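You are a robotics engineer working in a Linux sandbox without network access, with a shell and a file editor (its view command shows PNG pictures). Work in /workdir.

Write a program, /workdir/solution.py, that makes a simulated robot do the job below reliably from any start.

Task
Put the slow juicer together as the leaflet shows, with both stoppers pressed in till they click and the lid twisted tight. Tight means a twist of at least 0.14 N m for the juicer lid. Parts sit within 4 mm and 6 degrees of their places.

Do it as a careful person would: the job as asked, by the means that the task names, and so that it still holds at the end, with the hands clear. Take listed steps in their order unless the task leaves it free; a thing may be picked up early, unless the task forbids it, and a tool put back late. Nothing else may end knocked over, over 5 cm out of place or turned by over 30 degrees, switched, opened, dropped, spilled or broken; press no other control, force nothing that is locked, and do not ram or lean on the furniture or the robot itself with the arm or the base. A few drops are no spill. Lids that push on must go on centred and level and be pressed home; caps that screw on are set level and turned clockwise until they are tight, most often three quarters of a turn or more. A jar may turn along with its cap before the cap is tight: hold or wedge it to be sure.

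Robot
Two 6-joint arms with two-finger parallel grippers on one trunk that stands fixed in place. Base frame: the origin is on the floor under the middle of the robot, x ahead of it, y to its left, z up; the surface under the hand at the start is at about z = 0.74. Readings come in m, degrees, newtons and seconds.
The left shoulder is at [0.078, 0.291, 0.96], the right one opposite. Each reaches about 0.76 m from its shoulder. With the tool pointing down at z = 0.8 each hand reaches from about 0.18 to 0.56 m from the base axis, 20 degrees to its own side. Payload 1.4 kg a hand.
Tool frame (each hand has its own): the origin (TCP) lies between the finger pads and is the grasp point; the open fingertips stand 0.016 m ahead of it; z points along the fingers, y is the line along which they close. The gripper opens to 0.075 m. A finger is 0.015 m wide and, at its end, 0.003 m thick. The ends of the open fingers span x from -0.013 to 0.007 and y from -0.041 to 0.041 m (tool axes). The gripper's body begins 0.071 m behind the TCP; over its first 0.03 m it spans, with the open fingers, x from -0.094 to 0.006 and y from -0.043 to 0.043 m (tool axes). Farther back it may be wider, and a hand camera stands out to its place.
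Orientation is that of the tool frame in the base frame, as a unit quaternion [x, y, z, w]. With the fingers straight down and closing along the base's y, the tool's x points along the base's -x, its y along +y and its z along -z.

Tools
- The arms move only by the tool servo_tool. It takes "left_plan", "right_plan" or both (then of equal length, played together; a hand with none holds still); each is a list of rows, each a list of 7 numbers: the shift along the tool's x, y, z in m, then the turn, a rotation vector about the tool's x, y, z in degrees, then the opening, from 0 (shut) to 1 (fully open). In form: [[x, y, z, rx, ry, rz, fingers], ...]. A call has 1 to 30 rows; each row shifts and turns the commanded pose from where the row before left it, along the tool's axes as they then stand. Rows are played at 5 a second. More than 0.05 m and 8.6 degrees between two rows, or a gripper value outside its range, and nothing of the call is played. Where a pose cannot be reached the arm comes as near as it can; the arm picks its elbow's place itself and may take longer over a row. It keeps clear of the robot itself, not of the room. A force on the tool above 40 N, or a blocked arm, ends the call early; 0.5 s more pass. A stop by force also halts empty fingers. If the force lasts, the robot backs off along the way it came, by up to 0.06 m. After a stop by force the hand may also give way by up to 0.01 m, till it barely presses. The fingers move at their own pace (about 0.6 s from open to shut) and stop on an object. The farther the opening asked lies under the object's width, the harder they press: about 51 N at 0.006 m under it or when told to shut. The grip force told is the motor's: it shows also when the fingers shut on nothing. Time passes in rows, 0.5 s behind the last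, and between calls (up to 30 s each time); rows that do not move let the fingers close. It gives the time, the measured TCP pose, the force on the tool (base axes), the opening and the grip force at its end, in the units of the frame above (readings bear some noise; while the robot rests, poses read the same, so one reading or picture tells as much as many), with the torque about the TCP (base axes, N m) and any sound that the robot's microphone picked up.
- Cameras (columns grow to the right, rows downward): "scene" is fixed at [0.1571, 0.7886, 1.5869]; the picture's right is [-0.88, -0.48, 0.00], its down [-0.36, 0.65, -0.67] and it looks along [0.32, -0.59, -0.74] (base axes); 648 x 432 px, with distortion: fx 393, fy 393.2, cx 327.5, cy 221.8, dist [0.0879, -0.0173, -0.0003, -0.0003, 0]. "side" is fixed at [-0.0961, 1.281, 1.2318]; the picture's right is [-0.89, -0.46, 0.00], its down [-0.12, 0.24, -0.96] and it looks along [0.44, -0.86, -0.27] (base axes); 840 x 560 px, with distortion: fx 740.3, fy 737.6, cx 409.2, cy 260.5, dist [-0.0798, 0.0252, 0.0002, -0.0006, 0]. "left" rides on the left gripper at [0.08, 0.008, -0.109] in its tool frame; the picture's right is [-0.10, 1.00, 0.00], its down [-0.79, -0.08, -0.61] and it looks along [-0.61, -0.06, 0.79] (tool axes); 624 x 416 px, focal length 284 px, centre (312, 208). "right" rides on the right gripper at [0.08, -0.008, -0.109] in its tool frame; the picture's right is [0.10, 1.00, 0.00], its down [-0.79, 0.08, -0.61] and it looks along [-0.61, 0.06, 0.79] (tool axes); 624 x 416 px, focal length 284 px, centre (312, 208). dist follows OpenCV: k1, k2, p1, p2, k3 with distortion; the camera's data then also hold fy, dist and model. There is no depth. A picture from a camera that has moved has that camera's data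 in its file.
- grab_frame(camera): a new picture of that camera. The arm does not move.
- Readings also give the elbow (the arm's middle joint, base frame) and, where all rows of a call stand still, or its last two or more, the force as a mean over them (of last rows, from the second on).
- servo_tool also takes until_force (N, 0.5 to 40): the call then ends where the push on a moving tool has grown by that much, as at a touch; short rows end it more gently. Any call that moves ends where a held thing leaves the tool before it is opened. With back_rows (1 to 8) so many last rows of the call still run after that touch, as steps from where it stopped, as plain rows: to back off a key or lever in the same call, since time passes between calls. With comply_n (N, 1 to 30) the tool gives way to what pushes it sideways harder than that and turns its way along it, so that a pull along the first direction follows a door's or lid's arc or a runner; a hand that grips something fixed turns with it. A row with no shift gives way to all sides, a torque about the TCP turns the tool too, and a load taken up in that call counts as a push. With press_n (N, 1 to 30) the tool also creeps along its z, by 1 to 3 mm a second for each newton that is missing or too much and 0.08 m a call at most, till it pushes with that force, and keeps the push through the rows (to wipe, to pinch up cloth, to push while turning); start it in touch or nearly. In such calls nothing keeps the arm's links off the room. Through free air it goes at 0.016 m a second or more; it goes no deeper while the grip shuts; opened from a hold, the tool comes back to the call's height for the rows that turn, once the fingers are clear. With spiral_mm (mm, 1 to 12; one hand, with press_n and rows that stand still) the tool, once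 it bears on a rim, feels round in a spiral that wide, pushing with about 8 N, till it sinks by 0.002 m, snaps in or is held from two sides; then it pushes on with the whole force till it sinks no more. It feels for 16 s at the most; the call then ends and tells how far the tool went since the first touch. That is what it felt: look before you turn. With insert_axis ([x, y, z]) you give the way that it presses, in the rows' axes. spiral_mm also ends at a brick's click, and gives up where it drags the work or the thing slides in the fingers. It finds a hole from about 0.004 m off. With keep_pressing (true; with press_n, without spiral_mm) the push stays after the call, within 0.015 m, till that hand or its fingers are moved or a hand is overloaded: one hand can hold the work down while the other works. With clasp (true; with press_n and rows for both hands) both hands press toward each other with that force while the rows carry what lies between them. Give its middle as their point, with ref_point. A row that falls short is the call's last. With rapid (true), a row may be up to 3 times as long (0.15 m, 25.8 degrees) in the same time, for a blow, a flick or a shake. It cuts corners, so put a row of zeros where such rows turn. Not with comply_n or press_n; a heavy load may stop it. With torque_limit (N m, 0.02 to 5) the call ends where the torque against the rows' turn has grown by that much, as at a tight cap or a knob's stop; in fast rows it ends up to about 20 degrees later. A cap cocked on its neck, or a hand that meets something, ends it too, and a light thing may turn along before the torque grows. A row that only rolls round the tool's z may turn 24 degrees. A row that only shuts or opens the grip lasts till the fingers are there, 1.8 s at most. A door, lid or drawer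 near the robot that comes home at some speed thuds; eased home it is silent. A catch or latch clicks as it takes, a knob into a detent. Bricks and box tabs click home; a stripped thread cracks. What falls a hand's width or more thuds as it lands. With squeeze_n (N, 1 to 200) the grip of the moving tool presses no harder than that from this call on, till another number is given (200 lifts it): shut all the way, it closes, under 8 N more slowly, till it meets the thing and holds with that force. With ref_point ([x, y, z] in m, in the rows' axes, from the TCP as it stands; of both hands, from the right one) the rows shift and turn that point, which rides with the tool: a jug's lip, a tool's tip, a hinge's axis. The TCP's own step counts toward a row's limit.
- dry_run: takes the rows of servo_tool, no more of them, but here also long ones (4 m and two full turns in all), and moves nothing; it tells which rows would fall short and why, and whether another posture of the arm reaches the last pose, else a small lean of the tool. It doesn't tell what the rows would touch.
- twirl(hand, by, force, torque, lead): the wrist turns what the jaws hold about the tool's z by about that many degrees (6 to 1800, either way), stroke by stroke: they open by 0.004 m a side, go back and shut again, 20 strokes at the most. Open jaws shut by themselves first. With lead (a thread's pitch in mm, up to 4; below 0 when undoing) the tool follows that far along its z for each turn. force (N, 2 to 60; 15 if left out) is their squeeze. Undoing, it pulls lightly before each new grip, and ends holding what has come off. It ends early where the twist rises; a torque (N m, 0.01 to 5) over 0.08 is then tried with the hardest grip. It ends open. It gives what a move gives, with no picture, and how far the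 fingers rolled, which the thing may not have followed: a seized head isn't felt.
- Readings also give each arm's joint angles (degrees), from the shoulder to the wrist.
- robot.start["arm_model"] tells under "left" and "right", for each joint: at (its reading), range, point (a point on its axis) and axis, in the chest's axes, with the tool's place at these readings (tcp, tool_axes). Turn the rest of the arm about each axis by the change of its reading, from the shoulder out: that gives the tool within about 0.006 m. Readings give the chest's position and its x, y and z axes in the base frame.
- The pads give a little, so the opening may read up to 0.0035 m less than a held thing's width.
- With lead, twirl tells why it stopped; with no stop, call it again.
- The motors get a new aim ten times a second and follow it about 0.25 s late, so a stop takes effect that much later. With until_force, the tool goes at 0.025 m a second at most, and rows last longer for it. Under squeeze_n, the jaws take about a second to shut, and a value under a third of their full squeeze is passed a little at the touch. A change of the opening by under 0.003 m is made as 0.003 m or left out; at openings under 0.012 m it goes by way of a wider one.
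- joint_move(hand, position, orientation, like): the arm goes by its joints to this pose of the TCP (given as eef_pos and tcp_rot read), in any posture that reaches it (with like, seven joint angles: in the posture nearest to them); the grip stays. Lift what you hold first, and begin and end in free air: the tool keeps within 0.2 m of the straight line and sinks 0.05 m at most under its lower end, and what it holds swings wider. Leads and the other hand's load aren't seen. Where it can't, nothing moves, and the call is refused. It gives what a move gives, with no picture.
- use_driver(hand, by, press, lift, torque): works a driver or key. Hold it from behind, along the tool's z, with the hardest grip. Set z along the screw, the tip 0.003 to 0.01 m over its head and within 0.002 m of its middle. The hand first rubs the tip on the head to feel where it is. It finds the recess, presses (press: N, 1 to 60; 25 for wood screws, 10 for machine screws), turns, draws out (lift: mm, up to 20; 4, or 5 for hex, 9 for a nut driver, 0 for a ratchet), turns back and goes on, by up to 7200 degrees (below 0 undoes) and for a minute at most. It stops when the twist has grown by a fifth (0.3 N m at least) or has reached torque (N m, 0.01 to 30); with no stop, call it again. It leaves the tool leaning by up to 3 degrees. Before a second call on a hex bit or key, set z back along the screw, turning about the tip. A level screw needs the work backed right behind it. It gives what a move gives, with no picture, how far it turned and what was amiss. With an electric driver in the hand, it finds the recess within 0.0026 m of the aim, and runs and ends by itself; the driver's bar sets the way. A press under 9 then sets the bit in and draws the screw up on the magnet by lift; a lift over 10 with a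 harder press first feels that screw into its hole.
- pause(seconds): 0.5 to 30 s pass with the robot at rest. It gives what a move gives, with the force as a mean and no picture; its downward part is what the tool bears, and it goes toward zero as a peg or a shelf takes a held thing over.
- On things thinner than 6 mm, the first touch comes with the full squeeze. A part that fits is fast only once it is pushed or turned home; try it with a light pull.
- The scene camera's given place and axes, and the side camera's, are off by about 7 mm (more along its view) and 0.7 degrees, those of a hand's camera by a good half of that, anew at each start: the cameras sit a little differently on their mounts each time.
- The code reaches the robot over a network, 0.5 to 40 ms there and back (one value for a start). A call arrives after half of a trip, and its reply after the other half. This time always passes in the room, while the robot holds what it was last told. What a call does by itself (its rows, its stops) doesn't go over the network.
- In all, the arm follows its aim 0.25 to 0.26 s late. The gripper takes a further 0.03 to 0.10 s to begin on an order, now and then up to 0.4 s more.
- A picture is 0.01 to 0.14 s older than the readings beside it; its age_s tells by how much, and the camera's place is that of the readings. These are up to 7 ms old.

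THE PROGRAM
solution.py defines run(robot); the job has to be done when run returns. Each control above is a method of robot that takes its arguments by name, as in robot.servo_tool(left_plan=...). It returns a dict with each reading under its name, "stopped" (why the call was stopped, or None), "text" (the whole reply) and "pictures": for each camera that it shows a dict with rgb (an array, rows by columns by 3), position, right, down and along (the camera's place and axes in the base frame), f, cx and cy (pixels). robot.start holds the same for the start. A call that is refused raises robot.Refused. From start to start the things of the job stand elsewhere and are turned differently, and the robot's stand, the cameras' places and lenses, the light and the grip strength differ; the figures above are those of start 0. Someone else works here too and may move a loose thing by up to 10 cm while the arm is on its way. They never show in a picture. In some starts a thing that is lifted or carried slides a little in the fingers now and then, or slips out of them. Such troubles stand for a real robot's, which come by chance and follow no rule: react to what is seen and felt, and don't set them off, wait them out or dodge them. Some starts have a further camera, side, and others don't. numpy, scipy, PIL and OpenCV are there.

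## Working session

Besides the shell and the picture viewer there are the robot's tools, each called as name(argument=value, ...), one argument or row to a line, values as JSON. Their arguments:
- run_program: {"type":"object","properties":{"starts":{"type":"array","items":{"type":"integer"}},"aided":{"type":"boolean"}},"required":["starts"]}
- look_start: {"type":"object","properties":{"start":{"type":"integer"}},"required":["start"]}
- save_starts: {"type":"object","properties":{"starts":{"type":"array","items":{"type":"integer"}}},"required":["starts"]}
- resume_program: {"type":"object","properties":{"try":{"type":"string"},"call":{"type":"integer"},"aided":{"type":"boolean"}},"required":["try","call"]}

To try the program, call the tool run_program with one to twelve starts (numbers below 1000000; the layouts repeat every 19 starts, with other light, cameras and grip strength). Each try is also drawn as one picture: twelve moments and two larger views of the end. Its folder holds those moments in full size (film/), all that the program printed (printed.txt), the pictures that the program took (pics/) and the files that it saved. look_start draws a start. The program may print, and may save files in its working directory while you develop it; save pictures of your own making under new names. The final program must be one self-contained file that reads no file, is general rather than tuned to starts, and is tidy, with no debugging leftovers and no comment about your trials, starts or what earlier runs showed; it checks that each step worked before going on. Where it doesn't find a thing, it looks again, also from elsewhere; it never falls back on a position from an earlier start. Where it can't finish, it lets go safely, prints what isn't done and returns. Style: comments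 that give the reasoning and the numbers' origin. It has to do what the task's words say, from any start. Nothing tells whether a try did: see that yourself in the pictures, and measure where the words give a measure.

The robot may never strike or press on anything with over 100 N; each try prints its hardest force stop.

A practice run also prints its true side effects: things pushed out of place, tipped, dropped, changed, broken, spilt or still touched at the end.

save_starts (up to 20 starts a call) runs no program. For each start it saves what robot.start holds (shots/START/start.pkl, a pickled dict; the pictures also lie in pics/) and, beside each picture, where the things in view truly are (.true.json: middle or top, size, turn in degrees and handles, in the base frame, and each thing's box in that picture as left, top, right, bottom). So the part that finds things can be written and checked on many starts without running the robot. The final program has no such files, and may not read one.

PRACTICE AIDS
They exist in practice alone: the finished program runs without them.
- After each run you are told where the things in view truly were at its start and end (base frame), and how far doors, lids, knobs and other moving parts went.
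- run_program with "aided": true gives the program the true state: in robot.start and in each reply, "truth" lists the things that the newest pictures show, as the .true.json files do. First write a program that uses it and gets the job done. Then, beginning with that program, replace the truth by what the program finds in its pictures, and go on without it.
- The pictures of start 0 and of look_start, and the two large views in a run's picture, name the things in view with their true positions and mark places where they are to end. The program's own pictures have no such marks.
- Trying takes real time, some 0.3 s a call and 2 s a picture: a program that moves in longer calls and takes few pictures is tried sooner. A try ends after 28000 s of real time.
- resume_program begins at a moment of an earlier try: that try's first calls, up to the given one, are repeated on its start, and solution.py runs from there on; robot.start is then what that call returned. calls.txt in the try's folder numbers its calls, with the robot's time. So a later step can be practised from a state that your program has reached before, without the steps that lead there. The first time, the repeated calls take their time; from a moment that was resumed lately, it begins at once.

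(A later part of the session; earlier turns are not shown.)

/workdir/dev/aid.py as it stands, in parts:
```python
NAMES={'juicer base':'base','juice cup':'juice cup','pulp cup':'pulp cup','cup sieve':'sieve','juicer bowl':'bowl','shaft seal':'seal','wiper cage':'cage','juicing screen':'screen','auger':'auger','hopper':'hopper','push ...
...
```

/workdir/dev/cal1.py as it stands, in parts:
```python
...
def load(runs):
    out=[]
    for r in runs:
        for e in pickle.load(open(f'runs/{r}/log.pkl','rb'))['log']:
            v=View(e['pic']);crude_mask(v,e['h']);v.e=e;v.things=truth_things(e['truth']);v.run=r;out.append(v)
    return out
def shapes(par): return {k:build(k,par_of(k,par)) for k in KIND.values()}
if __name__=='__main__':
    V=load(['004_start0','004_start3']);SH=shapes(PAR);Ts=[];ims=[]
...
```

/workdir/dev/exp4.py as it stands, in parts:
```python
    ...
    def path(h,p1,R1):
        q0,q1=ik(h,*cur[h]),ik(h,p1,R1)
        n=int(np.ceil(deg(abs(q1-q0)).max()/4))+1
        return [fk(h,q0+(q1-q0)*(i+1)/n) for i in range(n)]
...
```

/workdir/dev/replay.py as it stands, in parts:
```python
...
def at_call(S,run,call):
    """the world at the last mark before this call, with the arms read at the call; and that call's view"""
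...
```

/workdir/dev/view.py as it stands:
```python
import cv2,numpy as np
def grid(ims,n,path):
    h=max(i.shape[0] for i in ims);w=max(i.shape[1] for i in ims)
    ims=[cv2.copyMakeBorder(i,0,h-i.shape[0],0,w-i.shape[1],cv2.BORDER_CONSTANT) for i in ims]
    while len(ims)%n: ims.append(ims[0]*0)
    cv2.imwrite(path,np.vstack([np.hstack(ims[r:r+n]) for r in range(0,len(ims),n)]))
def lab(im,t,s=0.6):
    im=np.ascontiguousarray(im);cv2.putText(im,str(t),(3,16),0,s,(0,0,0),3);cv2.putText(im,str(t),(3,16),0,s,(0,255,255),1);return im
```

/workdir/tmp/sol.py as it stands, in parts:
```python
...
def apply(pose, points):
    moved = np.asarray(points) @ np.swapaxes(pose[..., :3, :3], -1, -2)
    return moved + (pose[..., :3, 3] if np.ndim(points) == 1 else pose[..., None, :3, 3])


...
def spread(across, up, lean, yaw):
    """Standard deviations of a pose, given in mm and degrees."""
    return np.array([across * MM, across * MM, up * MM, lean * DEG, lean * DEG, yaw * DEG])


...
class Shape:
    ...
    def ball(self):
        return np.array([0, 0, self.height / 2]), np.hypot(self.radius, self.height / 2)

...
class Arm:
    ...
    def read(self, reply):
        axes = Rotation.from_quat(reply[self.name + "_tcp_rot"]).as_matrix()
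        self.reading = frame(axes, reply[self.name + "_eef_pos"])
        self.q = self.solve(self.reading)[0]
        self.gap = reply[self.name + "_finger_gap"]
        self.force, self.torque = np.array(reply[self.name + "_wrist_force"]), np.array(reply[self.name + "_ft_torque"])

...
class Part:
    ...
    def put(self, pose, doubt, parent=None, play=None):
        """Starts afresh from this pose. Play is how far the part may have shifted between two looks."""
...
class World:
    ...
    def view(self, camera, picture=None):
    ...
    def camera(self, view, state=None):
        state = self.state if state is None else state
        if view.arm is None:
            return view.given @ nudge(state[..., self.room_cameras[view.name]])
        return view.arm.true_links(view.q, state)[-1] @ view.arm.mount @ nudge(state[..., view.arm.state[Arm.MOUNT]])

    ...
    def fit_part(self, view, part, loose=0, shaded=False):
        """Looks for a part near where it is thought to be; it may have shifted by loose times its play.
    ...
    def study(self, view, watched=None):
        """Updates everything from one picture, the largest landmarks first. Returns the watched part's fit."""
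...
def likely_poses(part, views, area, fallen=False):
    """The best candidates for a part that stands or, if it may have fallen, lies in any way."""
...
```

View /workdir/runs/034_start4/film.png

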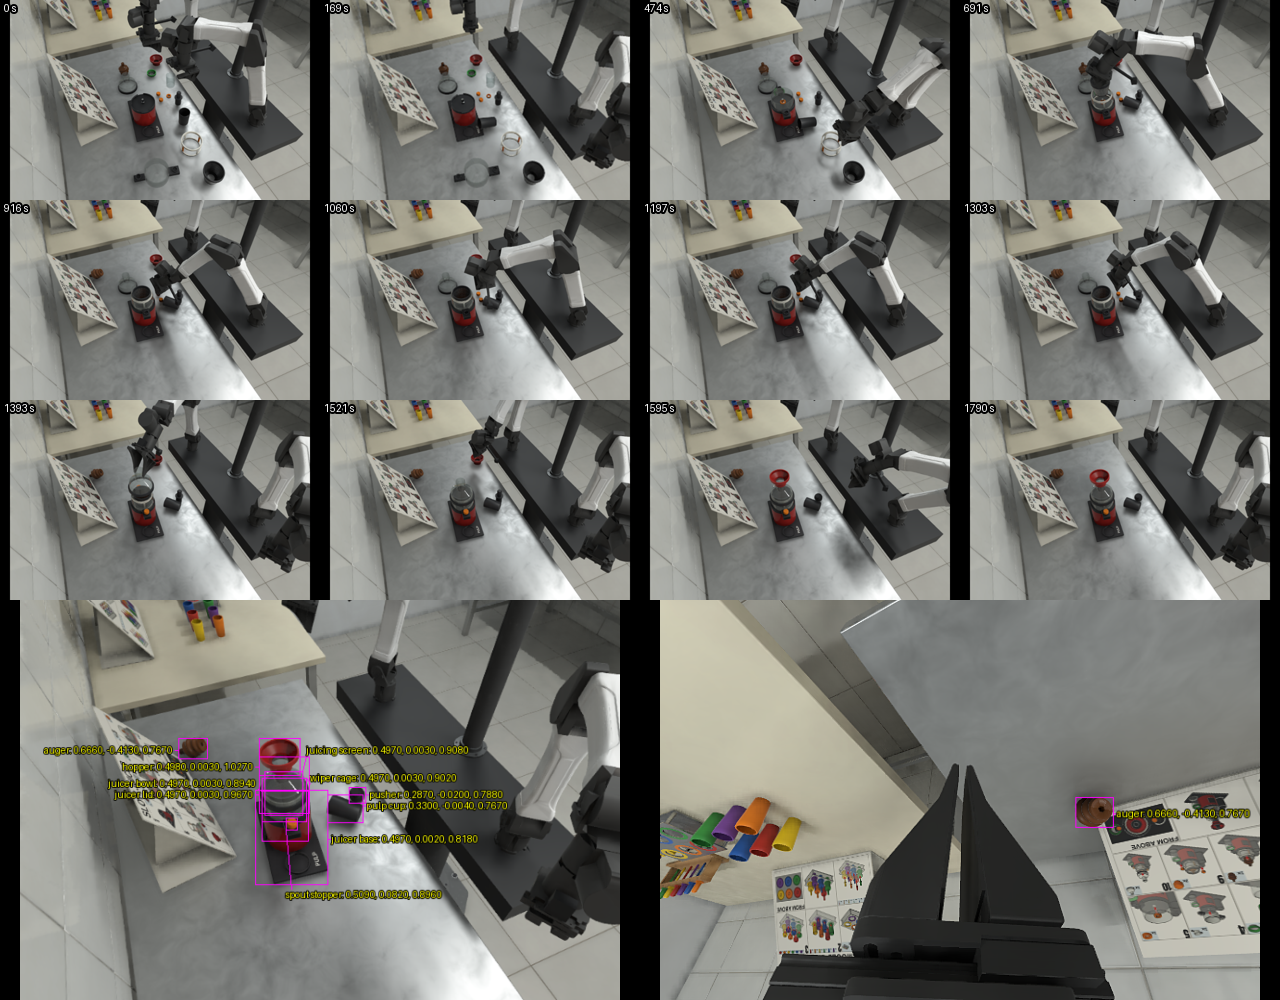

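```bash
cd /workdir && ls -la runs/034_*/ | head -50; cat dev/trace.py; sed -n 1,60p runs/034_start4/trace.txt | cut -c1-200
```

```text
runs/034_start11/:
total 88092
drwxr-xr-x   4 agent agent     4096 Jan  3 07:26 .
drwxr-xr-x 114 agent agent     4096 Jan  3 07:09 ..
-rw-r--r--   1 agent agent    12747 Jan  1  1970 calls.txt
drwxr-xr-x   2 agent agent     4096 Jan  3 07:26 film
-rw-r--r--   1 agent agent  1395759 Jan  1  1970 film.png
-rw-r--r--   1 agent agent 88617421 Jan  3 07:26 log.pkl
drwxr-xr-x   2 agent agent    20480 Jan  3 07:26 pics
-rw-r--r--   1 agent agent      255 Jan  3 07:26 printed.txt
-rw-r--r--   1 agent agent   119725 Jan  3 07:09 solution.py
-rw-r--r--   1 agent agent    12115 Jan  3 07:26 trace.txt

runs/034_start14/:
total 138600
drwxr-xr-x   4 agent agent      4096 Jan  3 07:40 .
drwxr-xr-x 114 agent agent      4096 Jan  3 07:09 ..
-rw-r--r--   1 agent agent     21010 Jan  1  1970 calls.txt
drwxr-xr-x   2 agent agent      4096 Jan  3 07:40 film
-rw-r--r--   1 agent agent   1454834 Jan  1  1970 film.png
-rw-r--r--   1 agent agent 140248553 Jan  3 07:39 log.pkl
drwxr-xr-x   2 agent agent     28672 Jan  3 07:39 pics
-rw-r--r--   1 agent agent       610 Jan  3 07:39 printed.txt
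-rw-r--r--   1 agent agent    119725 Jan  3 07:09 solution.py
-rw-r--r--   1 agent agent     20455 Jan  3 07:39 trace.txt

runs/034_start4/:
total 184524
drwxr-xr-x   4 agent agent      4096 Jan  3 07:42 .
drwxr-xr-x 114 agent agent      4096 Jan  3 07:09 ..
-rw-r--r--   1 agent agent     23856 Jan  1  1970 calls.txt
drwxr-xr-x   2 agent agent      4096 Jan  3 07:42 film
-rw-r--r--   1 agent agent   1389177 Jan  1  1970 film.png
-rw-r--r--   1 agent agent 187334571 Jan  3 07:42 log.pkl
drwxr-xr-x   2 agent agent     36864 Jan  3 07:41 pics
-rw-r--r--   1 agent agent      1398 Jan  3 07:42 printed.txt
-rw-r--r--   1 agent agent    119725 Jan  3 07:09 solution.py
-rw-r--r--   1 agent agent     16633 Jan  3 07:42 trace.txt

runs/034_start7/:
total 146148
drwxr-xr-x   4 agent agent      4096 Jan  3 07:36 .
drwxr-xr-x 114 agent agent      4096 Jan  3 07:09 ..
-rw-r--r--   1 agent agent     19480 Jan  1  1970 calls.txt
drwxr-xr-x   2 agent agent      4096 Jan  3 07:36 film
-rw-r--r--   1 agent agent   1435043 Jan  1  1970 film.png
-rw-r--r--   1 agent agent 148012558 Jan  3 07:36 log.pkl
drwxr-xr-x   2 agent agent     24576 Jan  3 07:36 pics
-rw-r--r--   1 agent agent       506 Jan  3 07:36 printed.txt
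-rw-r--r--   1 agent agent    119725 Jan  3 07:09 solution.py
# development tail: records everything and prints a compact trace
import traceback
REC=None;OUT=[]
def say(*a): OUT.append(' '.join(str(x) for x in a))
def terr(part):
    if not REC.truth or part.name=='leaflet': return ''
    t,tb=true_of(REC,part),true_of(REC,part.world.base)
    if not(t and tb): return ''
    e=apply(part.pose(),[0,0,part.shape.height/2])-apply(part.world.base.pose(),[0,0,.0785])-(np.array(t['centre'])-tb['centre'])
    return ' err%s foot%.0f tilt%s'%(np.round(e*1000).astype(int),(t['foot_top_z'][0]-TABLE)*1000,t['tilt'])
def where(part):
    if not part.step: return terr(part)
    d=offset_of(part)
    return (' off%s lean%.0f'%(d*1000,lean_of(part.pose())/DEG) if norm(d[:2])<.03 else ' at%s'%np.round((part.pose()[:3,3]-[0,0,TABLE])*1000))+terr(part)
def spy(name,after=None,before=None):
    f=globals()[name]
    def g(*a,**k):
        if before: before(*a,**k)
        try: r=f(*a,**k)
        except Trouble as e:
            if not getattr(e,'told',0): say('  !!',REC.n,name,type(e).__name__,e);e.told=1
            raise
        if after: after(r,*a,*k.values())
        return r
    globals()[name]=g
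    for k_,v in FINISH.items():
        if v is f: FINISH[k_]=g
_fit=World.fit_part
def fit_part(s,view,part,loose=0,shaded=False):
    f=_fit(s,view,part,loose,shaded);part.last='q%.2f n%d j%.0f L%d%s'%(f.quality,f.support,getattr(f,'jar',-1),loose,'S'*shaded);return f
World.fit_part=fit_part
spy('plan_carry',lambda c,p:say('==',REC.n,p.name,c.hand.name,'tilt%.0f cost%.1f'%(np.arccos(-c.grip.tool[2,2])/DEG,c.cost),'' if c.spot is None else 'via %s'%(c.spot[:2,3]*1000)))
spy('confirm',lambda r,h,p:say('    look',REC.n,p.last,where(p),'gap%.1f'%(h.gap*1000)))
spy('inspect',lambda r,h,p:say('    seen',REC.n,p.last,where(p)))
spy('confirm_held',lambda r,h,p:say('    held',REC.n,p.last,where(p),'gap%.1f'%(h.gap*1000)))
spy('descend',lambda r,p,c,rest:say('  descend',REC.n,r,'aside',np.array(c.aside)*1000,'F',c.hand.force.round(0)))
spy('relocate',lambda r,p:say('  relocated',REC.n,p.name,where(p)))
spy('spotted',lambda r,p:say('  spotted',REC.n,p.name,r,p.missed,where(p)))
spy('check_table')
spy('seek',lambda r,p,*a:say('  sought',REC.n,p.name,where(p),'lean%.0f'%(lean_of(p.pose())/DEG)))
spy('move',lambda r,p,c:say('  moved',REC.n,p.name,p.done))
spy('persist',None,lambda p,f:mark(REC,p.world))
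spy('bring_within_reach',None,lambda w:mark(REC,w))
spy('plan_aside',lambda c,p:say('==',REC.n,p.name,c.hand.name,'aside cost%.1f'%c.cost,c.spot[:2,3]*1000))
spy('plan_draw',lambda d,w:say('==',REC.n,'draw side',d.side,d.way,len(d.moves)-1,[p.name for p in d.in_way],'over%.0f'%(overreach(w,w.base.pose())*1000)))
spy('pull',lambda r,b,d:say('  pulled',REC.n,b.pose()[:2,3]*1000,'%.0f'%(yaw_of(b.pose())/DEG),'over%.0f'%(overreach(b.world,b.pose())*1000),REC.truth and [true_of(REC,b)[k] for k in('centre','yaw')]))
for n_ in('push_seal_home','click_stopper','key_auger','tighten_lid'): spy(n_,lambda r,p,c:say('  finished',REC.n,r,where(p),'F',c.hand.force.round(0),'T',c.hand.torque*10))
for n_ in('take','bring','let_go','survey','plan_way_out'): spy(n_)
_run=run
def brief():
    """one line for the console"""
    s=[]
    for l in OUT:
        w=l.split()
        if s and w[0]=='!!' and s[-1].endswith(' '.join(w[4:])[:60]+']') and s[-1].startswith('['+w[1]): continue
        if w[0]=='spotted': s.append('(%s%s)'%(w[2][:3],'+' if 'True' in w else '-'))
        elif w[0]=='!!': s.append('[%s %s]'%(w[1],' '.join(w[4:])[:60]))
        elif w[0]=='descend' and w[2]=='False': s.append('x')
        elif w[0]=='moved': s.append(''.join(x[:3] for x in w[2:-1])+('' if w[-1]=='True' else '?'))
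        elif w[0] in('sought','CRASH','pulled'): s.append('<%s>'%' '.join(w[:4]))
    return ' '.join(s)
def run(robot):
    global REC
    REC=Rec(robot,say);t0=time.time()
    try:
        if 'MARK' in globals(): resumed(restore(REC))
        else: _run(REC)
    except Trouble as e: say('END',e)
    except Exception: say('CRASH',traceback.format_exc()[-900:]);print(OUT[-1][-500:])
    REC.save();open('trace.txt','w').write('\n'.join(OUT)+'\n')
    print(brief());print(verdict(),'| calls',REC.n,'real %.0f cpu %.0f'%(time.time()-t0,time.process_time()))
def resumed(W):
    if not W.parts['pulp cup'].done: bring_within_reach(W)
    for n in STEPS:
        if not W.parts[n].done: persist(W.parts[n],plan_carry)
def verdict():
    """the end by the truth: parts that are off their seats"""
    T={}
    for r in [REC.start]+[e[2] for e in REC.log]:
        seen=r.get('truth') or [];st=[t for t in seen if 'stopper' in t['name']]
        for t in seen:
            if t['name'] in NAMES: T[NAMES[t['name']]]=t
        if len(st)==2: T['s']=st
    if 'base' not in T: return ''
    b=T['base'];B=shift(b['centre'][0],b['centre'][1],TABLE)@turn(Z,b['yaw']*DEG);out=[]
    mid={'pulp cup':(-98.6,55),'juice cup':(98.6,55),'sieve':(98.6,96),'bowl':(0,154),'seal':(0,133),'cage':(0,162),'screen':(0,168),'auger':(0,181),'lid':(0,227.3),'hopper':(0,287),'pusher':(0,279)}
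    items=[(n,T[n],m) for n,m in mid.items() if n in T]+[('stopper',t,(79.9*np.sign(apply(inv(B),t['centre'])[0]),156)) for t in T.get('s',[])]
    for n,t,(x,z) in items:
        e=apply(inv(B),t['centre'])*1000-[x,0,z];yaw=wrap((t['yaw']-b['yaw'])*DEG,np.pi*(2 if n=='bowl' else 1))/DEG if n in('bowl','cage') else 0
        if norm(e)>2.8 or t['tilt']>3 or abs(yaw)>3.5: out.append('%s%s t%s y%.0f'%(n,e,t['tilt'],yaw))
    return 'OFF '+'; '.join(out[:3]) if out else 'all seated'
== 38 pulp cup left tilt35 cost1.5 
    look 40 q0.66 n120 j1 L1  at[315. 109.  -0.] err[-3  2 -1] foot0 tilt0 gap73.8
    look 44 q0.61 n150 j1 L1  at[316. 108.  -0.] err[-1  1 -1] foot0 tilt0 gap73.8
    look 47 q0.55 n165 j1 L1  at[316. 108.  -0.] err[-1  1 -1] foot0 tilt0 gap73.8
    held 51 q0.61 n133 j0 L1  at[316. 108.  38.] err[-2  0 -1] foot39 tilt0 gap54.9
   [52] stopped in row 5 (left hand): the held thing left the tool; the commanded pose is now the  
  !! 52 bring Dropped a part has slipped out of the fingers
  !! 122 seek Trouble the pulp cup is nowhere to be seen
  !! 122 exp x GAVE UP pulp cup
== 122 juice cup right tilt25 cost1.5 
    look 125 q0.68 n74 j1 L1  at[ 266. -164.    0.] err[ 0 -1 -1] foot0 tilt0 gap74.5
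    look 129 q0.67 n84 j1 L1  at[ 265. -164.    0.] err[ 0 -1 -1] foot0 tilt0 gap74.5
    look 132 q0.64 n95 j3 L1  at[ 265. -164.    0.] err[ 0 -1 -1] foot0 tilt0 gap74.5
    held 137 q0.66 n76 j1 L1  at[ 264. -164.   40.] err[-1 -2  0] foot39 tilt0 gap56.0
    held 139 q0.68 n80 j7 L1  off[-2.  -1.4 15.9] lean1 err[ 0 -2 -1] foot28 tilt0 gap55.6
    held 144 q0.67 n80 j3 L1  off[-0.1 -1.3 10.7] lean0 err[-1 -1 -1] foot23 tilt1 gap55.6
    held 148 q0.68 n80 j1 L1  off[0.  0.7 0.2] lean0 err[ 0 -1 -1] foot12 tilt1 gap55.6
  descend 148 True aside [0. 0.] F [-2. -0. -0.]
    seen 152 q0.79 n71 j1 L1  off[ 0.2 -0.7  0.5] lean0 err[ 0 -2  0] foot12 tilt0
  moved 152 juice cup True
== 152 sieve right tilt25 cost1.1 
    look 154 q0.74 n193 j1 L1  at[ 338. -294.   -0.] err[ 0 -1  0] foot0 tilt0 gap74.5
  spotted 160 cage True 0  at[351. 254.   0.] err[ 1  0 -1] foot0 tilt0
    look 162 q0.68 n224 j1 L1  at[ 338. -294.   -0.] err[ 0 -1  0] foot0 tilt0 gap74.5
    look 165 q0.60 n250 j0 L1  at[ 338. -294.   -0.] err[-1 -1  0] foot0 tilt0 gap74.5
    held 169 q0.57 n221 j0 L1  at[ 336. -294.   40.] err[-1 -1 -1] foot39 tilt0 gap56.7
    held 171 q0.41 n220 j0 L1  off[ 1.7 -1.  28.3] lean1 err[ 0 -1 -1] foot112 tilt1 gap56.7
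    held 176 q0.41 n221 j0 L1  off[ 0.4 -0.9  8.2] lean1 err[ 1 -1 -1] foot93 tilt0 gap56.7
    held 180 q0.40 n222 j0 L1  off[ 0.2  0.5 -0.6] lean1 err[ 0 -2 -1] foot84 tilt0 gap56.7
  descend 180 True aside [0. 0.] F [2. 1. 1.]
    seen 184 q0.55 n196 j0 L1  off[ 0.3  0.1 -0.9] lean0 err[-1 -2 -1] foot83 tilt0
  moved 184 sieve True
== 184 bowl left tilt25 cost2.4 
    look 187 q0.65 n191 j2 L1  at[551. 315.  -0.] err[ 0  2 -1] foot0 tilt0 gap21.0
    look 191 q0.64 n210 j4 L1  at[551. 315.  -0.] err[ 0  2 -1] foot0 tilt0 gap21.0
    look 194 q0.58 n244 j4 L1  at[551. 315.  -0.] err[ 0  2 -1] foot0 tilt0 gap21.0
    held 198 q0.63 n206 j1 L1  at[549. 314.  36.] err[ 0  2 -1] foot34 tilt1 gap3.2
    held 200 q0.58 n191 j1 L1  off[-2.8  1.  44.1] lean1 err[ 0  1 -1] foot167 tilt1 gap3.2
    held 205 q0.58 n194 j0 L1  off[-1.7  0.7 39.7] lean1 err[ 1  1 -2] foot163 tilt1 gap3.2
    held 213 q0.60 n159 j5 L1  off[0.3 0.1 0.1] lean1 err[ 0  0 -1] foot124 tilt1 gap3.2
  descend 213 True aside [0. 0.] F [ 2. -1.  3.]
    seen 217 q0.59 n170 j1 L1  off[ 0.7  0.2 -0.4] lean0 err[ 0  0 -1] foot125 tilt0
  moved 217 bowl True
== 217 seal right tilt30 cost3.5 
    look 220 q0.69 n68 j1 L1  at[312. -86.  -0.] err[ 0  0 -1] foot0 tilt0 gap44.4
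    look 224 q0.63 n74 j1 L1  at[312. -86.  -0.] err[ 0  0 -1] foot0 tilt0 gap44.4
    look 227 q0.48 n80 j1 L1  at[312. -86.  -0.] err[ 0  0 -1] foot0 tilt0 gap44.4
   [230] stopped in row 5 (right hand): the held thing left the tool; the commanded pose is now the 
  !! 230 bring Dropped a part has slipped out of the fingers
  sought 246 seal  at[ 333. -105.    0.] err[-1 -1 -4] foot-1 tilt169 lean0
  relocated 246 seal  at[ 333. -105.    0.] err[-1 -1 -4] foot-1 tilt169
== 246 seal left tilt30 cost3.5 
    look 249 q0.74 n62 j2 L1  at[ 333. -105.    0.] err[-1 -1 -4] foot-1 tilt169 gap42.3
    look 253 q0.72 n69 j2 L1  at[ 333. -105.    0.] err[-1 -1 -4] foot-1 tilt169 gap42.3
    look 256 q0.64 n69 j2 L1  at[ 333. -105.    0.] err[-1 -1 -4] foot-1 tilt169 gap42.3
    held 260 q0.51 n35 j2 L1  at[ 333. -105.   38.] err[ 0 -1 -1] foot38 tilt180 gap25.2
    held 262 q0.56 n46 j4 L1  off[ 2.5  0.  72.7] lean1 err[ 2 -1 -2] foot203 tilt180 gap25.2
    held 267 q0.59 n46 j3 L1  off[-0.1 -1.1 34.5] lean0 err[ 2 -1 -3] foot165 tilt179 gap25.2
    held 271 q0.52 n44 j1 L1  off[ 0.5 -1.  22.7] lean1 err[ 3 -2 -3] foot154 tilt179 gap25.2
  descend 271 True aside [0. 0.] F [-1.  1. -1.]
```

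```bash
cd /workdir && cat dev/pics.py dev/calls.py; python3 - <<'E'
import pickle
d=pickle.load(open('runs/034_start4/log.pkl','rb'))
last={}
for i,(n,k,r) in enumerate(d['log']):
    for t in r.get('truth') or []:
        if t['name'] in('pulp cup','auger','pusher'):
            key=(tuple(round(x,2) for x in t['centre']),round(t['tilt']/5))
            if last.get(t['name'])!=key:
                last[t['name']]=key;print(i+1,n,list(r['pictures']),t['name'],t['centre'],t['tilt'],t['yaw'],t['foot_top_z'])
print([ (i+1,list(r['pictures'])[0]) for i,(n,k,r) in enumerate(d['log'][:123]) if r['pictures'] and i>50])
print([ (i+1,list(r['pictures'])[0]) for i,(n,k,r) in enumerate(d['log'][:532]) if r['pictures'] and i>468])
E
```

```text
import sys,pickle,cv2,numpy as np;sys.path.insert(0,'dev')
from view import *
d=pickle.load(open(f'runs/{sys.argv[1]}/log.pkl','rb'));ims=[]
crop=eval(sys.argv[4]) if len(sys.argv)>4 else (0,624,0,416,1)
for i,(n,k,r) in enumerate(d['log'],1):
    if r['pictures'] and i in eval(sys.argv[2]):
        for c,p in r['pictures'].items():
            im=cv2.imdecode(p['rgb'],1)[:,:,::-1]
            if c in('left','right'): im=im[crop[2]:crop[3],crop[0]:crop[1]][::-1,::-1]
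            ims.append(lab(cv2.resize(im,None,fx=crop[4],fy=crop[4],interpolation=cv2.INTER_CUBIC),f'{i} {c}'))
grid(ims,int(sys.argv[3]),'tmp/a.png');print(len(ims))
import sys,pickle,numpy as np
np.set_printoptions(precision=1,suppress=True,linewidth=200)
d=pickle.load(open(f'runs/{sys.argv[1]}/log.pkl','rb'));a,b=int(sys.argv[2]),int(sys.argv[3]);names=sys.argv[4:]
for i,(n,k,r) in enumerate(d['log'],1):
    if a<=i<=b:
        s='%d %s'%(i,n[:5])
        for h in('left','right'):
            if h+'_plan' in k: s+=' %s%d pos%s gap%.1f/%.0fN F%s Tz%.2f'%(h[0],len(k[h+'_plan']),(np.array(r[h+'_eef_pos'])-[0,0,.74])*1000,r[h+'_finger_gap']*1000,r[h+'_finger_force'],np.round(r[h+'_wrist_force']).astype(int),r[h+'_ft_torque'][2])
        for t in r.get('truth') or []:
            if any(x in t['name'] for x in names): s+=' | %s %s %.0f/%s y%.0f'%(t['name'][-5:],(np.array(t['centre'][:2])*1000).astype(int),(t['foot_top_z'][0]-.74)*1000,t['tilt'],t['yaw'])
        print(s,r.get('heard') or '',(r.get('stopped') or '')[15:60])
1 servo_tool [] pulp cup [0.318, 0.107, 0.783] 0 165.0 [0.74, 0.825]
1 servo_tool [] auger [0.495, -0.375, 0.784] 0 -95.0 [0.74, 0.828]
1 servo_tool [] pusher [0.289, -0.016, 0.788] 0 177.0 [0.74, 0.836]
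50 servo_tool [] pulp cup [0.318, 0.107, 0.821] 0 165.0 [0.779, 0.864]
52 servo_tool [] pulp cup [0.408, 0.098, 0.773] 77 130.0 [0.731, 0.815]
398 servo_tool [] pulp cup [0.331, -0.005, 0.767] 88 -133.0 [0.726, 0.807]
398 servo_tool [] pusher [0.285, -0.02, 0.788] 0 176.0 [0.74, 0.836]
405 servo_tool [] pusher [0.281, -0.025, 0.788] 0 172.0 [0.74, 0.836]
469 servo_tool [] auger [0.491, -0.375, 0.819] 1 -95.0 [0.774, 0.864]
471 servo_tool [] auger [0.644, -0.402, 0.768] 113 -134.0 [0.712, 0.824]
472 servo_tool [] auger [0.666, -0.413, 0.767] 116 -136.0 [0.71, 0.824]
787 servo_tool [] pulp cup [0.33, -0.004, 0.767] 88 -135.0 [0.726, 0.807]
952 servo_tool [] pusher [0.281, -0.024, 0.817] 0 172.0 [0.769, 0.865]
953 servo_tool [] pusher [0.281, -0.026, 0.816] 50 161.0 [0.761, 0.871]
954 servo_tool [] pusher [0.287, -0.021, 0.788] 33 164.0 [0.731, 0.845]
[(55, 'left'), (57, 'left'), (59, 'left'), (61, 'left'), (62, 'scene'), (63, 'side'), (65, 'left'), (67, 'left'), (69, 'scene'), (70, 'side'), (72, 'left'), (74, 'left'), (76, 'left'), (78, 'left'), (80, 'left'), (82, 'left'), (84, 'left'), (86, 'left'), (89, 'right'), (91, 'right'), (93, 'right'), (95, 'right'), (97, 'right'), (99, 'right'), (101, 'right'), (103, 'right'), (106, 'left'), (108, 'left'), (111, 'right'), (113, 'right'), (116, 'left'), (118, 'left'), (120, 'left'), (122, 'left')]
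[(470, 'right'), (474, 'right'), (476, 'right'), (478, 'right'), (480, 'right'), (481, 'scene'), (482, 'side'), (484, 'right'), (486, 'right'), (488, 'scene'), (489, 'side'), (491, 'left'), (493, 'left'), (495, 'left'), (497, 'left'), (499, 'left'), (501, 'left'), (503, 'left'), (505, 'left'), (508, 'right'), (510, 'right'), (512, 'right'), (514, 'right'), (516, 'right'), (518, 'right'), (520, 'right'), (522, 'right'), (525, 'right'), (527, 'right'), (529, 'right'), (531, 'right')]
```

```bash
cd /workdir && python3 dev/pics.py 034_start4 "[55,57,59,61,65,67,474,484,518,520,525,527]" 3 "(0,624,0,416,0.8)"
```

```text
12
```

View /workdir/tmp/a.png

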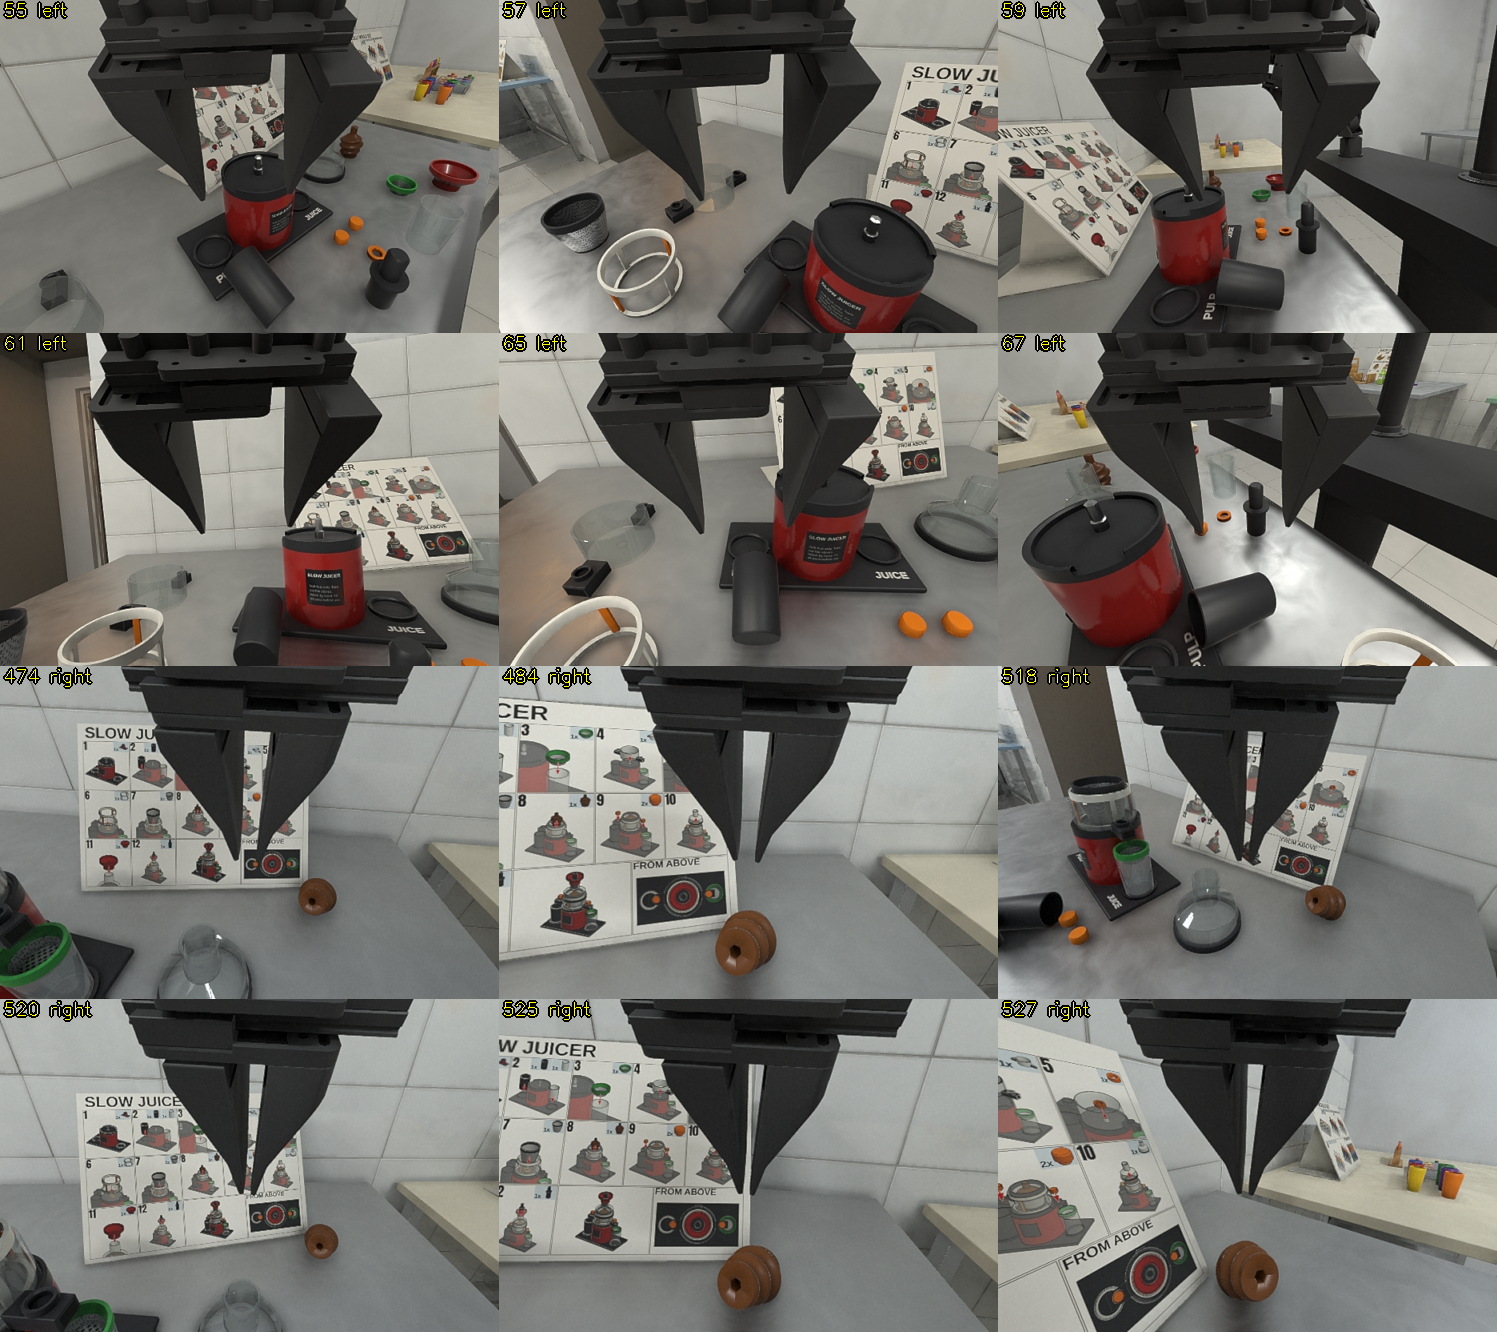

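```bash
cd /workdir && sed -n '60,400p' runs/034_start4/trace.txt | grep -n "== .* auger" ; python3 dev/calls.py 034_start4 49 53 "pulp cup"; python3 dev/calls.py 034_start4 228 231 seal; python3 dev/calls.py 034_start4 467 472 auger; cat dev/t43.py; python3 - <<'E'
import pickle
d=pickle.load(open('runs/034_start4/log.pkl','rb'))
print([t for t in d['log'][60][2]['truth'] if t['name']=='pulp cup'])
print(d['log'][51][2]['text'][:900])
import numpy as np
np.set_printoptions(precision=3,suppress=True,linewidth=150)
print(np.array(d['log'][51][1]['left_plan'])[:7]);print(np.array(d['log'][470][1]['right_plan'])[:7]);print(d['log'][470][2]['stopped'])
E
```

```text
59:== 456 auger right tilt50 cost3.5 
49 servo l1 pos[315.5 111.4  77. ] gap54.9/16N F[0 0 0] Tz0.01 | p cup [318 107] 0/0 y165  
50 servo l5 pos[315.5 111.6 115.7] gap54.9/16N F[ 0 -1 -2] Tz-0.03 | p cup [318 107] 39/0 y165  
51 grab_ | p cup [318 107] 39/0 y165  
52 servo l15 pos[413.7 114.3 151.6] gap41.3/0N F[ 1 -1  1] Tz-0.05 | p cup [408  98] -9/77 y130  5 (left hand): the held thing left the tool; 
53 servo l1 pos[413.8 114.4 151.7] gap51.8/0N F[ 1  0 -1] Tz0.00 | p cup [408  98] -9/77 y130  
228 servo r3 pos[314.2 -87.8  15.9] gap44.4/0N F[-1  0  1] Tz0.00 |  seal [315 -86] 0/0 y168  
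229 servo r1 pos[314.8 -87.4  16.3] gap25.9/3N F[0 0 0] Tz-0.02 |  seal [315 -85] 0/0 y168  
230 servo r5 pos[315.7 -88.5  56.9] gap16.1/0N F[-1 -1  1] Tz0.01 |  seal [ 337 -104] -1/169 y-66  5 (right hand): the held thing left the tool;
231 servo r1 pos[315.5 -88.2  56.9] gap26.2/0N F[ 0 -1  1] Tz-0.01  
467 servo r3 pos[ 490.8 -374.7   78.9] gap36.0/0N F[-1  0  1] Tz-0.02 | auger [ 495 -375] 0/0 y-95  
468 servo r1 pos[ 492.1 -374.2   79.5] gap17.1/35N F[0 0 1] Tz0.02 | auger [ 495 -375] 0/0 y-95  
469 servo r5 pos[ 488.5 -373.7  116.2] gap17.1/36N F[-1  0 -3] Tz0.01 | auger [ 491 -375] 34/1 y-95  
470 grab_ | auger [ 491 -375] 34/1 y-95  
471 servo r23 pos[ 534.2 -300.2  203. ] gap0.0/22N F[ 1  0 -2] Tz0.03 | auger [ 644 -402] -28/113 y-134  6 (right hand): the held thing left the tool;
472 servo r1 pos[ 534.1 -300.2  202.5] gap10.1/0N F[ 0  1 -1] Tz0.01 | auger [ 666 -413] -30/116 y-136  
import glob,pickle,numpy as np,sys
for f in sorted(glob.glob('runs/0[2-9][0-9]_*/log.pkl')):
    if f[5:8]<sys.argv[1]: continue
    L=pickle.load(open(f,'rb'))['log']
    for i,(n,k,r) in enumerate(L):
        if 'left the tool' in str(r.get('stopped')):
            h='left' if 'left_plan' in k else 'right';p=np.array(L[i-1][2].get(h+'_eef_pos',r[h+'_eef_pos']))
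            T=[t for t in L[i-1][2].get('truth') or [] if 'leaflet' not in t['name']]
            if not T: continue
            t=min(T,key=lambda t:np.linalg.norm(np.array(t['centre'])-p)+(t['name']=='juicer base'))
            E=[u for e in L[i+1:i+12] for u in e[2].get('truth') or [] if u['name']==t['name']]
            E=[min((u for u in e[2].get('truth') or [] if u['name']==t['name']),key=lambda u:np.linalg.norm(np.subtract(u['centre'],t['centre'])),default=None) for e in L[i+1:i+12]];E=[e for e in E if e]
            u=E[-1] if E else t
            print(f[5:-8],i+1,t['name'],'rows',len(k[h+'_plan']),'foot before %.0f'%((t['foot_top_z'][0]-.74)*1000),'hand rise %.0f'%((r[h+'_eef_pos'][2]-p[2])*1000),'-> moved %.0f foot %.0f tilt %s'%(np.linalg.norm(np.subtract(u['centre'],t['centre'])[:2])*1000,(u['foot_top_z'][0]-.74)*1000,u['tilt']))
[{'name': 'pulp cup', 'centre': [0.408, 0.098, 0.773], 'size': [0.057, 0.056, 0.085], 'yaw': 130.0, 'tilt': 77, 'foot_top_z': [0.731, 0.815]}]
time: 100.1
left_eef_pos: [0.4137, 0.1143, 0.8916]
left_tcp_rot: [0.484, 0.831, -0.135, 0.239]
left_wrist_force: [0.6, -0.8, 1.4]
left_ft_torque: [-0.03, 0.01, -0.05]
left_finger_gap: 0.0413
left_finger_force: 0.1
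left_joint angles: [23.5, 15.2, 0.0, 110.1, 27.9, 71.8, -32.5]
left_elbow: [0.142, 0.264, 1.2149]
right_eef_pos: [0.2219, -0.5018, 1.0195]
right_tcp_rot: [0.257, 0.957, -0.039, 0.125]
right_wrist_force: [0.9, -0.5, 0.4]
right_ft_torque: [-0.02, 0.01, 0.0]
right_finger_gap: 0.0038
right_finger_force: 0.1
right_joint angles: [-51.0, -6.4, 0.0, 100.8, 71.4, 85.2, -20.3]
right_elbow: [0.0542, -0.2932, 1.2219]
left joints allow a turn about the tool's z of: [80.0, -160.0]
chest position: [0.0, -0.0, 0.9601]
chest axes: [[1.0, 0.0, 0.0], [0.0, 1.0, 0.0], [0.0, 0.0, 1.0]]
stopped in row 5 (left hand): the held thing left the tool; the commanded pose is now the measured one
[[-0.006  0.004  0.002  0.726  0.522  1.185  0.   ]
 [-0.015  0.011  0.002  1.74   0.819  2.85   0.   ]
 [-0.02   0.018  0.001  2.691  0.743  4.053  0.   ]
 [-0.017  0.021 -0.     2.758  0.167  3.908  0.   ]
 [-0.013  0.023 -0.002  2.72  -0.423  3.782  0.   ]
 [-0.01   0.025 -0.004  2.574 -1.006  3.677  0.   ]
 [-0.004  0.017 -0.004  1.612 -1.004  2.453  0.   ]]
[[-0.002  0.005 -0.002 -0.687  1.132 -0.559  0.   ]
 [-0.016  0.012 -0.003 -1.511 -0.092 -1.288  0.   ]
 [-0.024  0.019 -0.006 -2.224 -0.135 -1.894  0.   ]
 [-0.023  0.019 -0.008 -2.225 -0.135 -1.892  0.   ]
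 [-0.023  0.019 -0.01  -2.227 -0.135 -1.891  0.   ]
 [-0.022  0.019 -0.012 -2.228 -0.135 -1.889  0.   ]
 [-0.021  0.02  -0.014 -2.23  -0.135 -1.887  0.   ]]
stopped in row 6 (right hand): the held thing left the tool; the commanded pose is now the measured one
```

```bash
cd /workdir && grep -l "left the tool" runs/*/trace.txt | while read f; do echo $f; grep -B6 -A3 "left the tool" $f | grep -E "==|left the tool|sought|held" | cut -c1-130; done; ls runs/*/trace.txt | wc -l
```

```text
runs/023_start38/trace.txt
    held 188 q0.33 n39 j6 L3  off[ 1.4 -0.9 22.8] lean0 err[ 3  0 -3] foot154 tilt1 gap25.4
    held 191 q0.43 n43 j2 L1  off[ 0.4 -0.6 24.4] lean1 err[ 2  0 -1] foot154 tilt1 gap27.5
    held 194 q0.38 n44 j1 L1  off[ 0.6 -0.5 23.7] lean0 err[ 2  1 -2] foot154 tilt1 gap27.5
    held 197 q0.48 n48 j3 L1  off[-2.1  0.2 25.7] lean0 err[-1  1  0] foot154 tilt0 gap27.5
   [198] stopped in row 3 (left hand): the held thing left the tool; the commanded pose is now the  
runs/023_start42/trace.txt
== 142 seal left tilt25 cost3.3 
    held 155 q0.00 n0 j-1 L7  at[312. -86.  38.] err[-1  1 -1] foot38 tilt0 gap25.4
   [156] stopped in row 8 (left hand): the held thing left the tool; the commanded pose is now the  {'heard': 'thud'}
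  sought 165 seal  at[390. -42.   0.] err[-1  0 -1] foot0 tilt0
== 165 seal left tilt30 cost3.7 
   [175] stopped in row 5 (left hand): the held thing left the tool; the commanded pose is now the  
== 180 seal left tilt30 cost3.7 
runs/023_start46/trace.txt
== 87 sieve right tilt20 cost1.3 
   [97] stopped in row 5 (right hand): the held thing left the tool; the commanded pose is now the 
== 102 sieve right tilt10 cost3.2 
runs/024_start41/trace.txt
== 64 juice cup right tilt25 cost4.4 via [ 440. -140.]
    held 76 q0.57 n69 j0 L1  at[ 525. -390.   39.] err[-2 -1  1] foot37 tilt0 gap55.7
   [77] stopped in row 6 (right hand): the held thing left the tool; the commanded pose is now the {'heard': 'thud'}
runs/024_start42/trace.txt
== 62 juice cup right tilt25 cost1.3 
   [73] stopped in row 5 (right hand): the held thing left the tool; the commanded pose is now the 
runs/025_start46/trace.txt
    held 363 q0.69 n54 j2 L1  at[211.  21.  38.] err[-2  0 -2] foot38 tilt0 gap24.6
    held 365 q0.74 n54 j2 L1  at[211.  18. 100.] err[-2  0 -3] foot100 tilt0 gap24.6
   [366] stopped in row 5 (left hand): the held thing left the tool; the commanded pose is now the  
SLIP 369 n12 seal  down held1 tcp57 moved[ 21. -14.] foot0 tilt180
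runs/025_start49/trace.txt
    held 233 q0.68 n113 j2 L1  at[271. -49.  39.] err[-1 -1  0] foot38 tilt0 gap22.9
    held 235 q0.62 n114 j0 L1  at[270. -50.  98.] err[ 0 -1 -1] foot97 tilt1 gap22.9
   [236] stopped in row 5 (right hand): the held thing left the tool; the commanded pose is now the 
SLIP 239 n8 pusher  down held1 tcp127 moved[-34. -52.] foot-6 tilt84
   [356] stopped in row 4 (right hand): the held thing left the tool; the commanded pose is now the 
SLIP 359 n12 seal  take held1 tcp56 moved[ 24. -12.] foot0 tilt180
    held 450 q0.83 n230 j3 L1  at[369. 465.  39.] err[-2  1 -1] foot38 tilt1 gap3.8
   [451] stopped in row 5 (left hand): the held thing left the tool; the commanded pose is now the  
SLIP 454 n16 screen  up held1 tcp183 moved[ 24. -70.] foot0 tilt0
runs/028_start42/trace.txt
== 208 screen left tilt35 cost4.5 
   [218] stopped in row 5 (left hand): the held thing left the tool; the commanded pose is now the  
  sought 259 screen  at[311. 456.  -0.] err[ 2  3 -1] foot0 tilt0 lean0
runs/032_start91/trace.txt
== 427 pulp stopper right tilt25 cost1.0 
    held 441 q0.53 n26 j1 L1  at[ 347. -349.   39.] err[-5  0 -1] foot39 tilt0 gap21.9
   [442] stopped in row 7 (right hand): the held thing left the tool; the commanded pose is now the 
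  sought 458 pulp stopper  at[ 405. -273.   -0.] err[-5 -1 -1] foot0 tilt0 lean0
runs/033_start108/trace.txt
== 285 cage left tilt45 cost2.8 
   [298] stopped in row 5 (left hand): the held thing left the tool; the commanded pose is now the  
  sought 314 cage  at[481. 277.   0.] err[-1  1 -1] foot0 tilt0 lean0
runs/034_start4/trace.txt
== 38 pulp cup left tilt35 cost1.5 
    held 51 q0.61 n133 j0 L1  at[316. 108.  38.] err[-2  0 -1] foot39 tilt0 gap54.9
   [52] stopped in row 5 (left hand): the held thing left the tool; the commanded pose is now the  
== 217 seal right tilt30 cost3.5 
   [230] stopped in row 5 (right hand): the held thing left the tool; the commanded pose is now the 
  sought 246 seal  at[ 333. -105.    0.] err[-1 -1 -4] foot-1 tilt169 lean0
== 456 auger right tilt50 cost3.5 
    held 470 q0.55 n25 j0 L1  at[ 486. -376.   36.] err[-1 -1  0] foot34 tilt1 gap17.1
   [471] stopped in row 6 (right hand): the held thing left the tool; the commanded pose is now the 
67
```

```bash
cd /workdir/dev && cat view.py | head -40; cat aid.py | head -30; cat > t46.py <<'E'
# replay the searches of a run: what the candidates and the fits were
import sys,time;from build import load;from replay import *
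S=load('aid','rec');np.set_printoptions(precision=2,suppress=True,linewidth=160)
def case(run,name,a,b):
    """world at the mark before a, and all views from call a to b"""
    W,v,d=at_call(S,run,a);part=W.parts[name];part.known=False;views=[];T=None
    for h in W.arms: h.load=None
    for n,k,r in d['log'][a:b]:
        if 'left_eef_pos' in r:
            for h in W.arms: h.read(r)
        for t in r.get('truth') or []:
            if S.NAMES.get(t['name'])==name: T=t
        for c,p in r['pictures'].items():
            p=dict(p,rgb=cv2.imdecode(p['rgb'],1));v=W.view(c,p);v.rgb=p['rgb'];W.study(v);views.append(v)
    return W,part,views,T
if __name__=='__main__':
  for run,name,a,b in (('034_start4','pulp cup',53,67),('034_start4','auger',472,486)):
    W,part,views,T=case(run,name,a,b);print(name,T)
    area=np.array(T['centre'][:2])+[[-.16],[.16]]
    for vote,pose in S.likely_poses(part,views,area,True):
        st=(W.state.copy(),W.covariance.copy())
        part.put(pose,S.spread(5,5,8,8),play=S.LYING);vs=sorted(views,key=lambda v:np.linalg.norm(W.camera(v)[:3,3]-pose[:3,3]))
        fits=[W.fit_part(v,part) for v in vs]
        print('%.2f'%vote,S.apply(pose,part.shape.ball()[0]),pose[:3,2],'->',S.apply(part.pose(),part.shape.ball()[0]),part.pose()[:3,2],' '.join('%.2f/%d'%(f.quality,f.support) for f in fits))
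        W.state,W.covariance=st;part.known=False
E
OMP_NUM_THREADS=1 timeout 500 python3 t46.py
```

```text
import cv2,numpy as np
def grid(ims,n,path):
    h=max(i.shape[0] for i in ims);w=max(i.shape[1] for i in ims)
    ims=[cv2.copyMakeBorder(i,0,h-i.shape[0],0,w-i.shape[1],cv2.BORDER_CONSTANT) for i in ims]
    while len(ims)%n: ims.append(ims[0]*0)
    cv2.imwrite(path,np.vstack([np.hstack(ims[r:r+n]) for r in range(0,len(ims),n)]))
def lab(im,t,s=0.6):
    im=np.ascontiguousarray(im);cv2.putText(im,str(t),(3,16),0,s,(0,0,0),3);cv2.putText(im,str(t),(3,16),0,s,(0,255,255),1);return im
NAMES={'juicer base':'base','juice cup':'juice cup','pulp cup':'pulp cup','cup sieve':'sieve','juicer bowl':'bowl','shaft seal':'seal','wiper cage':'cage','juicing screen':'screen','auger':'auger','hopper':'hopper','pusher':'pusher','juicer lid':'lid'}
np.set_printoptions(precision=1,suppress=True,linewidth=220)
def true_poses(truth):
    out={};st=['pulp stopper','juice stopper']
    for t in truth:
        n=st.pop(0) if t['name']=='spout stopper' else NAMES.get(t['name'])
        if n: out[n]=shift(t['centre'][0],t['centre'][1],t['foot_top_z'][0])@turn(Z,t['yaw']*DEG)
    return out
def draw_fits(rgb,fits,z=1.5):
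    im=cv2.resize(rgb[:,:,::-1],None,fx=z,fy=z,interpolation=cv2.INTER_CUBIC)
    for f in fits:
        if not hasattr(f,'edges'): continue
        uv=f.edges.view.pixels(apply(f.pose,f.edges.points))
        for u,c,w in zip(uv,f.credit,f.edges.weights):
            cv2.circle(im,tuple(np.round(((u+.5)*z-.5)*4).astype(int).tolist()),3,(0,0,255) if c<.25 else (0,255,0) if w==1 else (255,255,0),-1,cv2.LINE_AA,2)
        cv2.putText(im,'%.2f'%f.quality,tuple((uv.mean(0)*z).astype(int).tolist()),0,.5,(0,255,255) if getattr(f,'good',1) else (255,0,255),1)
    return im
pulp cup {'name': 'pulp cup', 'centre': [0.408, 0.098, 0.773], 'size': [0.057, 0.056, 0.085], 'yaw': 130.0, 'tilt': 77, 'foot_top_z': [0.731, 0.815]}
0.62 [0.4  0.11 0.77] [0.97 0.26 0.04] -> [0.41 0.1  0.77] [ 0.97 -0.09  0.21] 0.16/67 0.41/29 0.64/77 0.53/34 0.47/52 0.55/58 0.73/31 0.57/38
0.49 [0.39 0.08 0.77] [ 0.5  -0.87  0.04] -> [0.4  0.09 0.76] [ 0.84 -0.52 -0.14] 0.12/74 0.45/73 0.22/27 0.08/60 0.07/33 0.50/58 0.37/30 0.13/31
0.48 [0.39 0.12 0.78] [0. 0. 1.] -> [0.4  0.13 0.78] [0.07 0.15 0.99] 0.25/59 0.19/39 0.28/51 0.24/63 0.13/39 0.13/26 0.46/24 0.12/44
0.45 [0.38 0.1  0.78] [0. 0. 1.] -> [0.39 0.12 0.78] [0.22 0.26 0.94] 0.30/81 0.24/47 0.28/57 0.13/37 0.10/37 0.12/78 0.39/18 0.08/45
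auger {'name': 'auger', 'centre': [0.666, -0.413, 0.767], 'size': [0.06, 0.06, 0.088], 'yaw': -136.0, 'tilt': 116, 'foot_top_z': [0.71, 0.824]}
0.69 [ 0.65 -0.4   0.77] [-0.7   0.7   0.18] -> [ 0.65 -0.41  0.77] [-0.72  0.53  0.45] 0.40/29 0.00/7 0.26/22 0.47/10 0.00/0 0.00/0 0.20/24 0.40/13
0.49 [ 0.65 -0.41  0.78] [0. 0. 1.] -> [ 0.66 -0.4   0.78] [0.16 0.18 0.97] 0.26/41 0.28/21 0.21/24 0.29/20 0.30/20 0.32/23 0.19/28 0.40/11
```

```bash
cd /workdir && python3 - <<'E'
import sys,pickle,cv2,numpy as np;sys.path.insert(0,'dev')
from view import *
ims=[]
for run in('034_start4','034_start11','034_start14'):
    d=pickle.load(open(f'runs/{run}/log.pkl','rb'));c_=[]
    for i,(n,k,r) in enumerate(d['log'],1):
        for c,p in r['pictures'].items():
            for t in r.get('truth') or []:
                if t['name']=='auger' and c in('left','right') and t['centre'][2]<.8:
                    v=np.array(t['centre'])-p['position'];x=np.array([v@p['right'],v@p['down'],v@p['along']])
                    if x[2]<=0: continue
                    u=x[:2]/x[2]*p['f']+[p['cx'],p['cy']];s=int(.075*p['f']/x[2])
                    if s<u[0]<624-s and s<u[1]<416-s and (u[1]<190 or abs(u[0]-312)>150): c_.append((np.linalg.norm(v)+.2*abs(v[2])/np.linalg.norm(v),i,u.astype(int),s,p))
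    for _,i,u,s,p in sorted(c_,key=lambda c:c[0])[:12:2]:
        im=cv2.imdecode(p['rgb'],1)[:,:,::-1][u[1]-s:u[1]+s,u[0]-s:u[0]+s][::-1,::-1]
        ims.append(lab(cv2.resize(im,(260,260),interpolation=cv2.INTER_CUBIC),f'{run[-2:]} {i}'))
grid(ims,6,'tmp/a.png')
E
```

```text
(no output)
```

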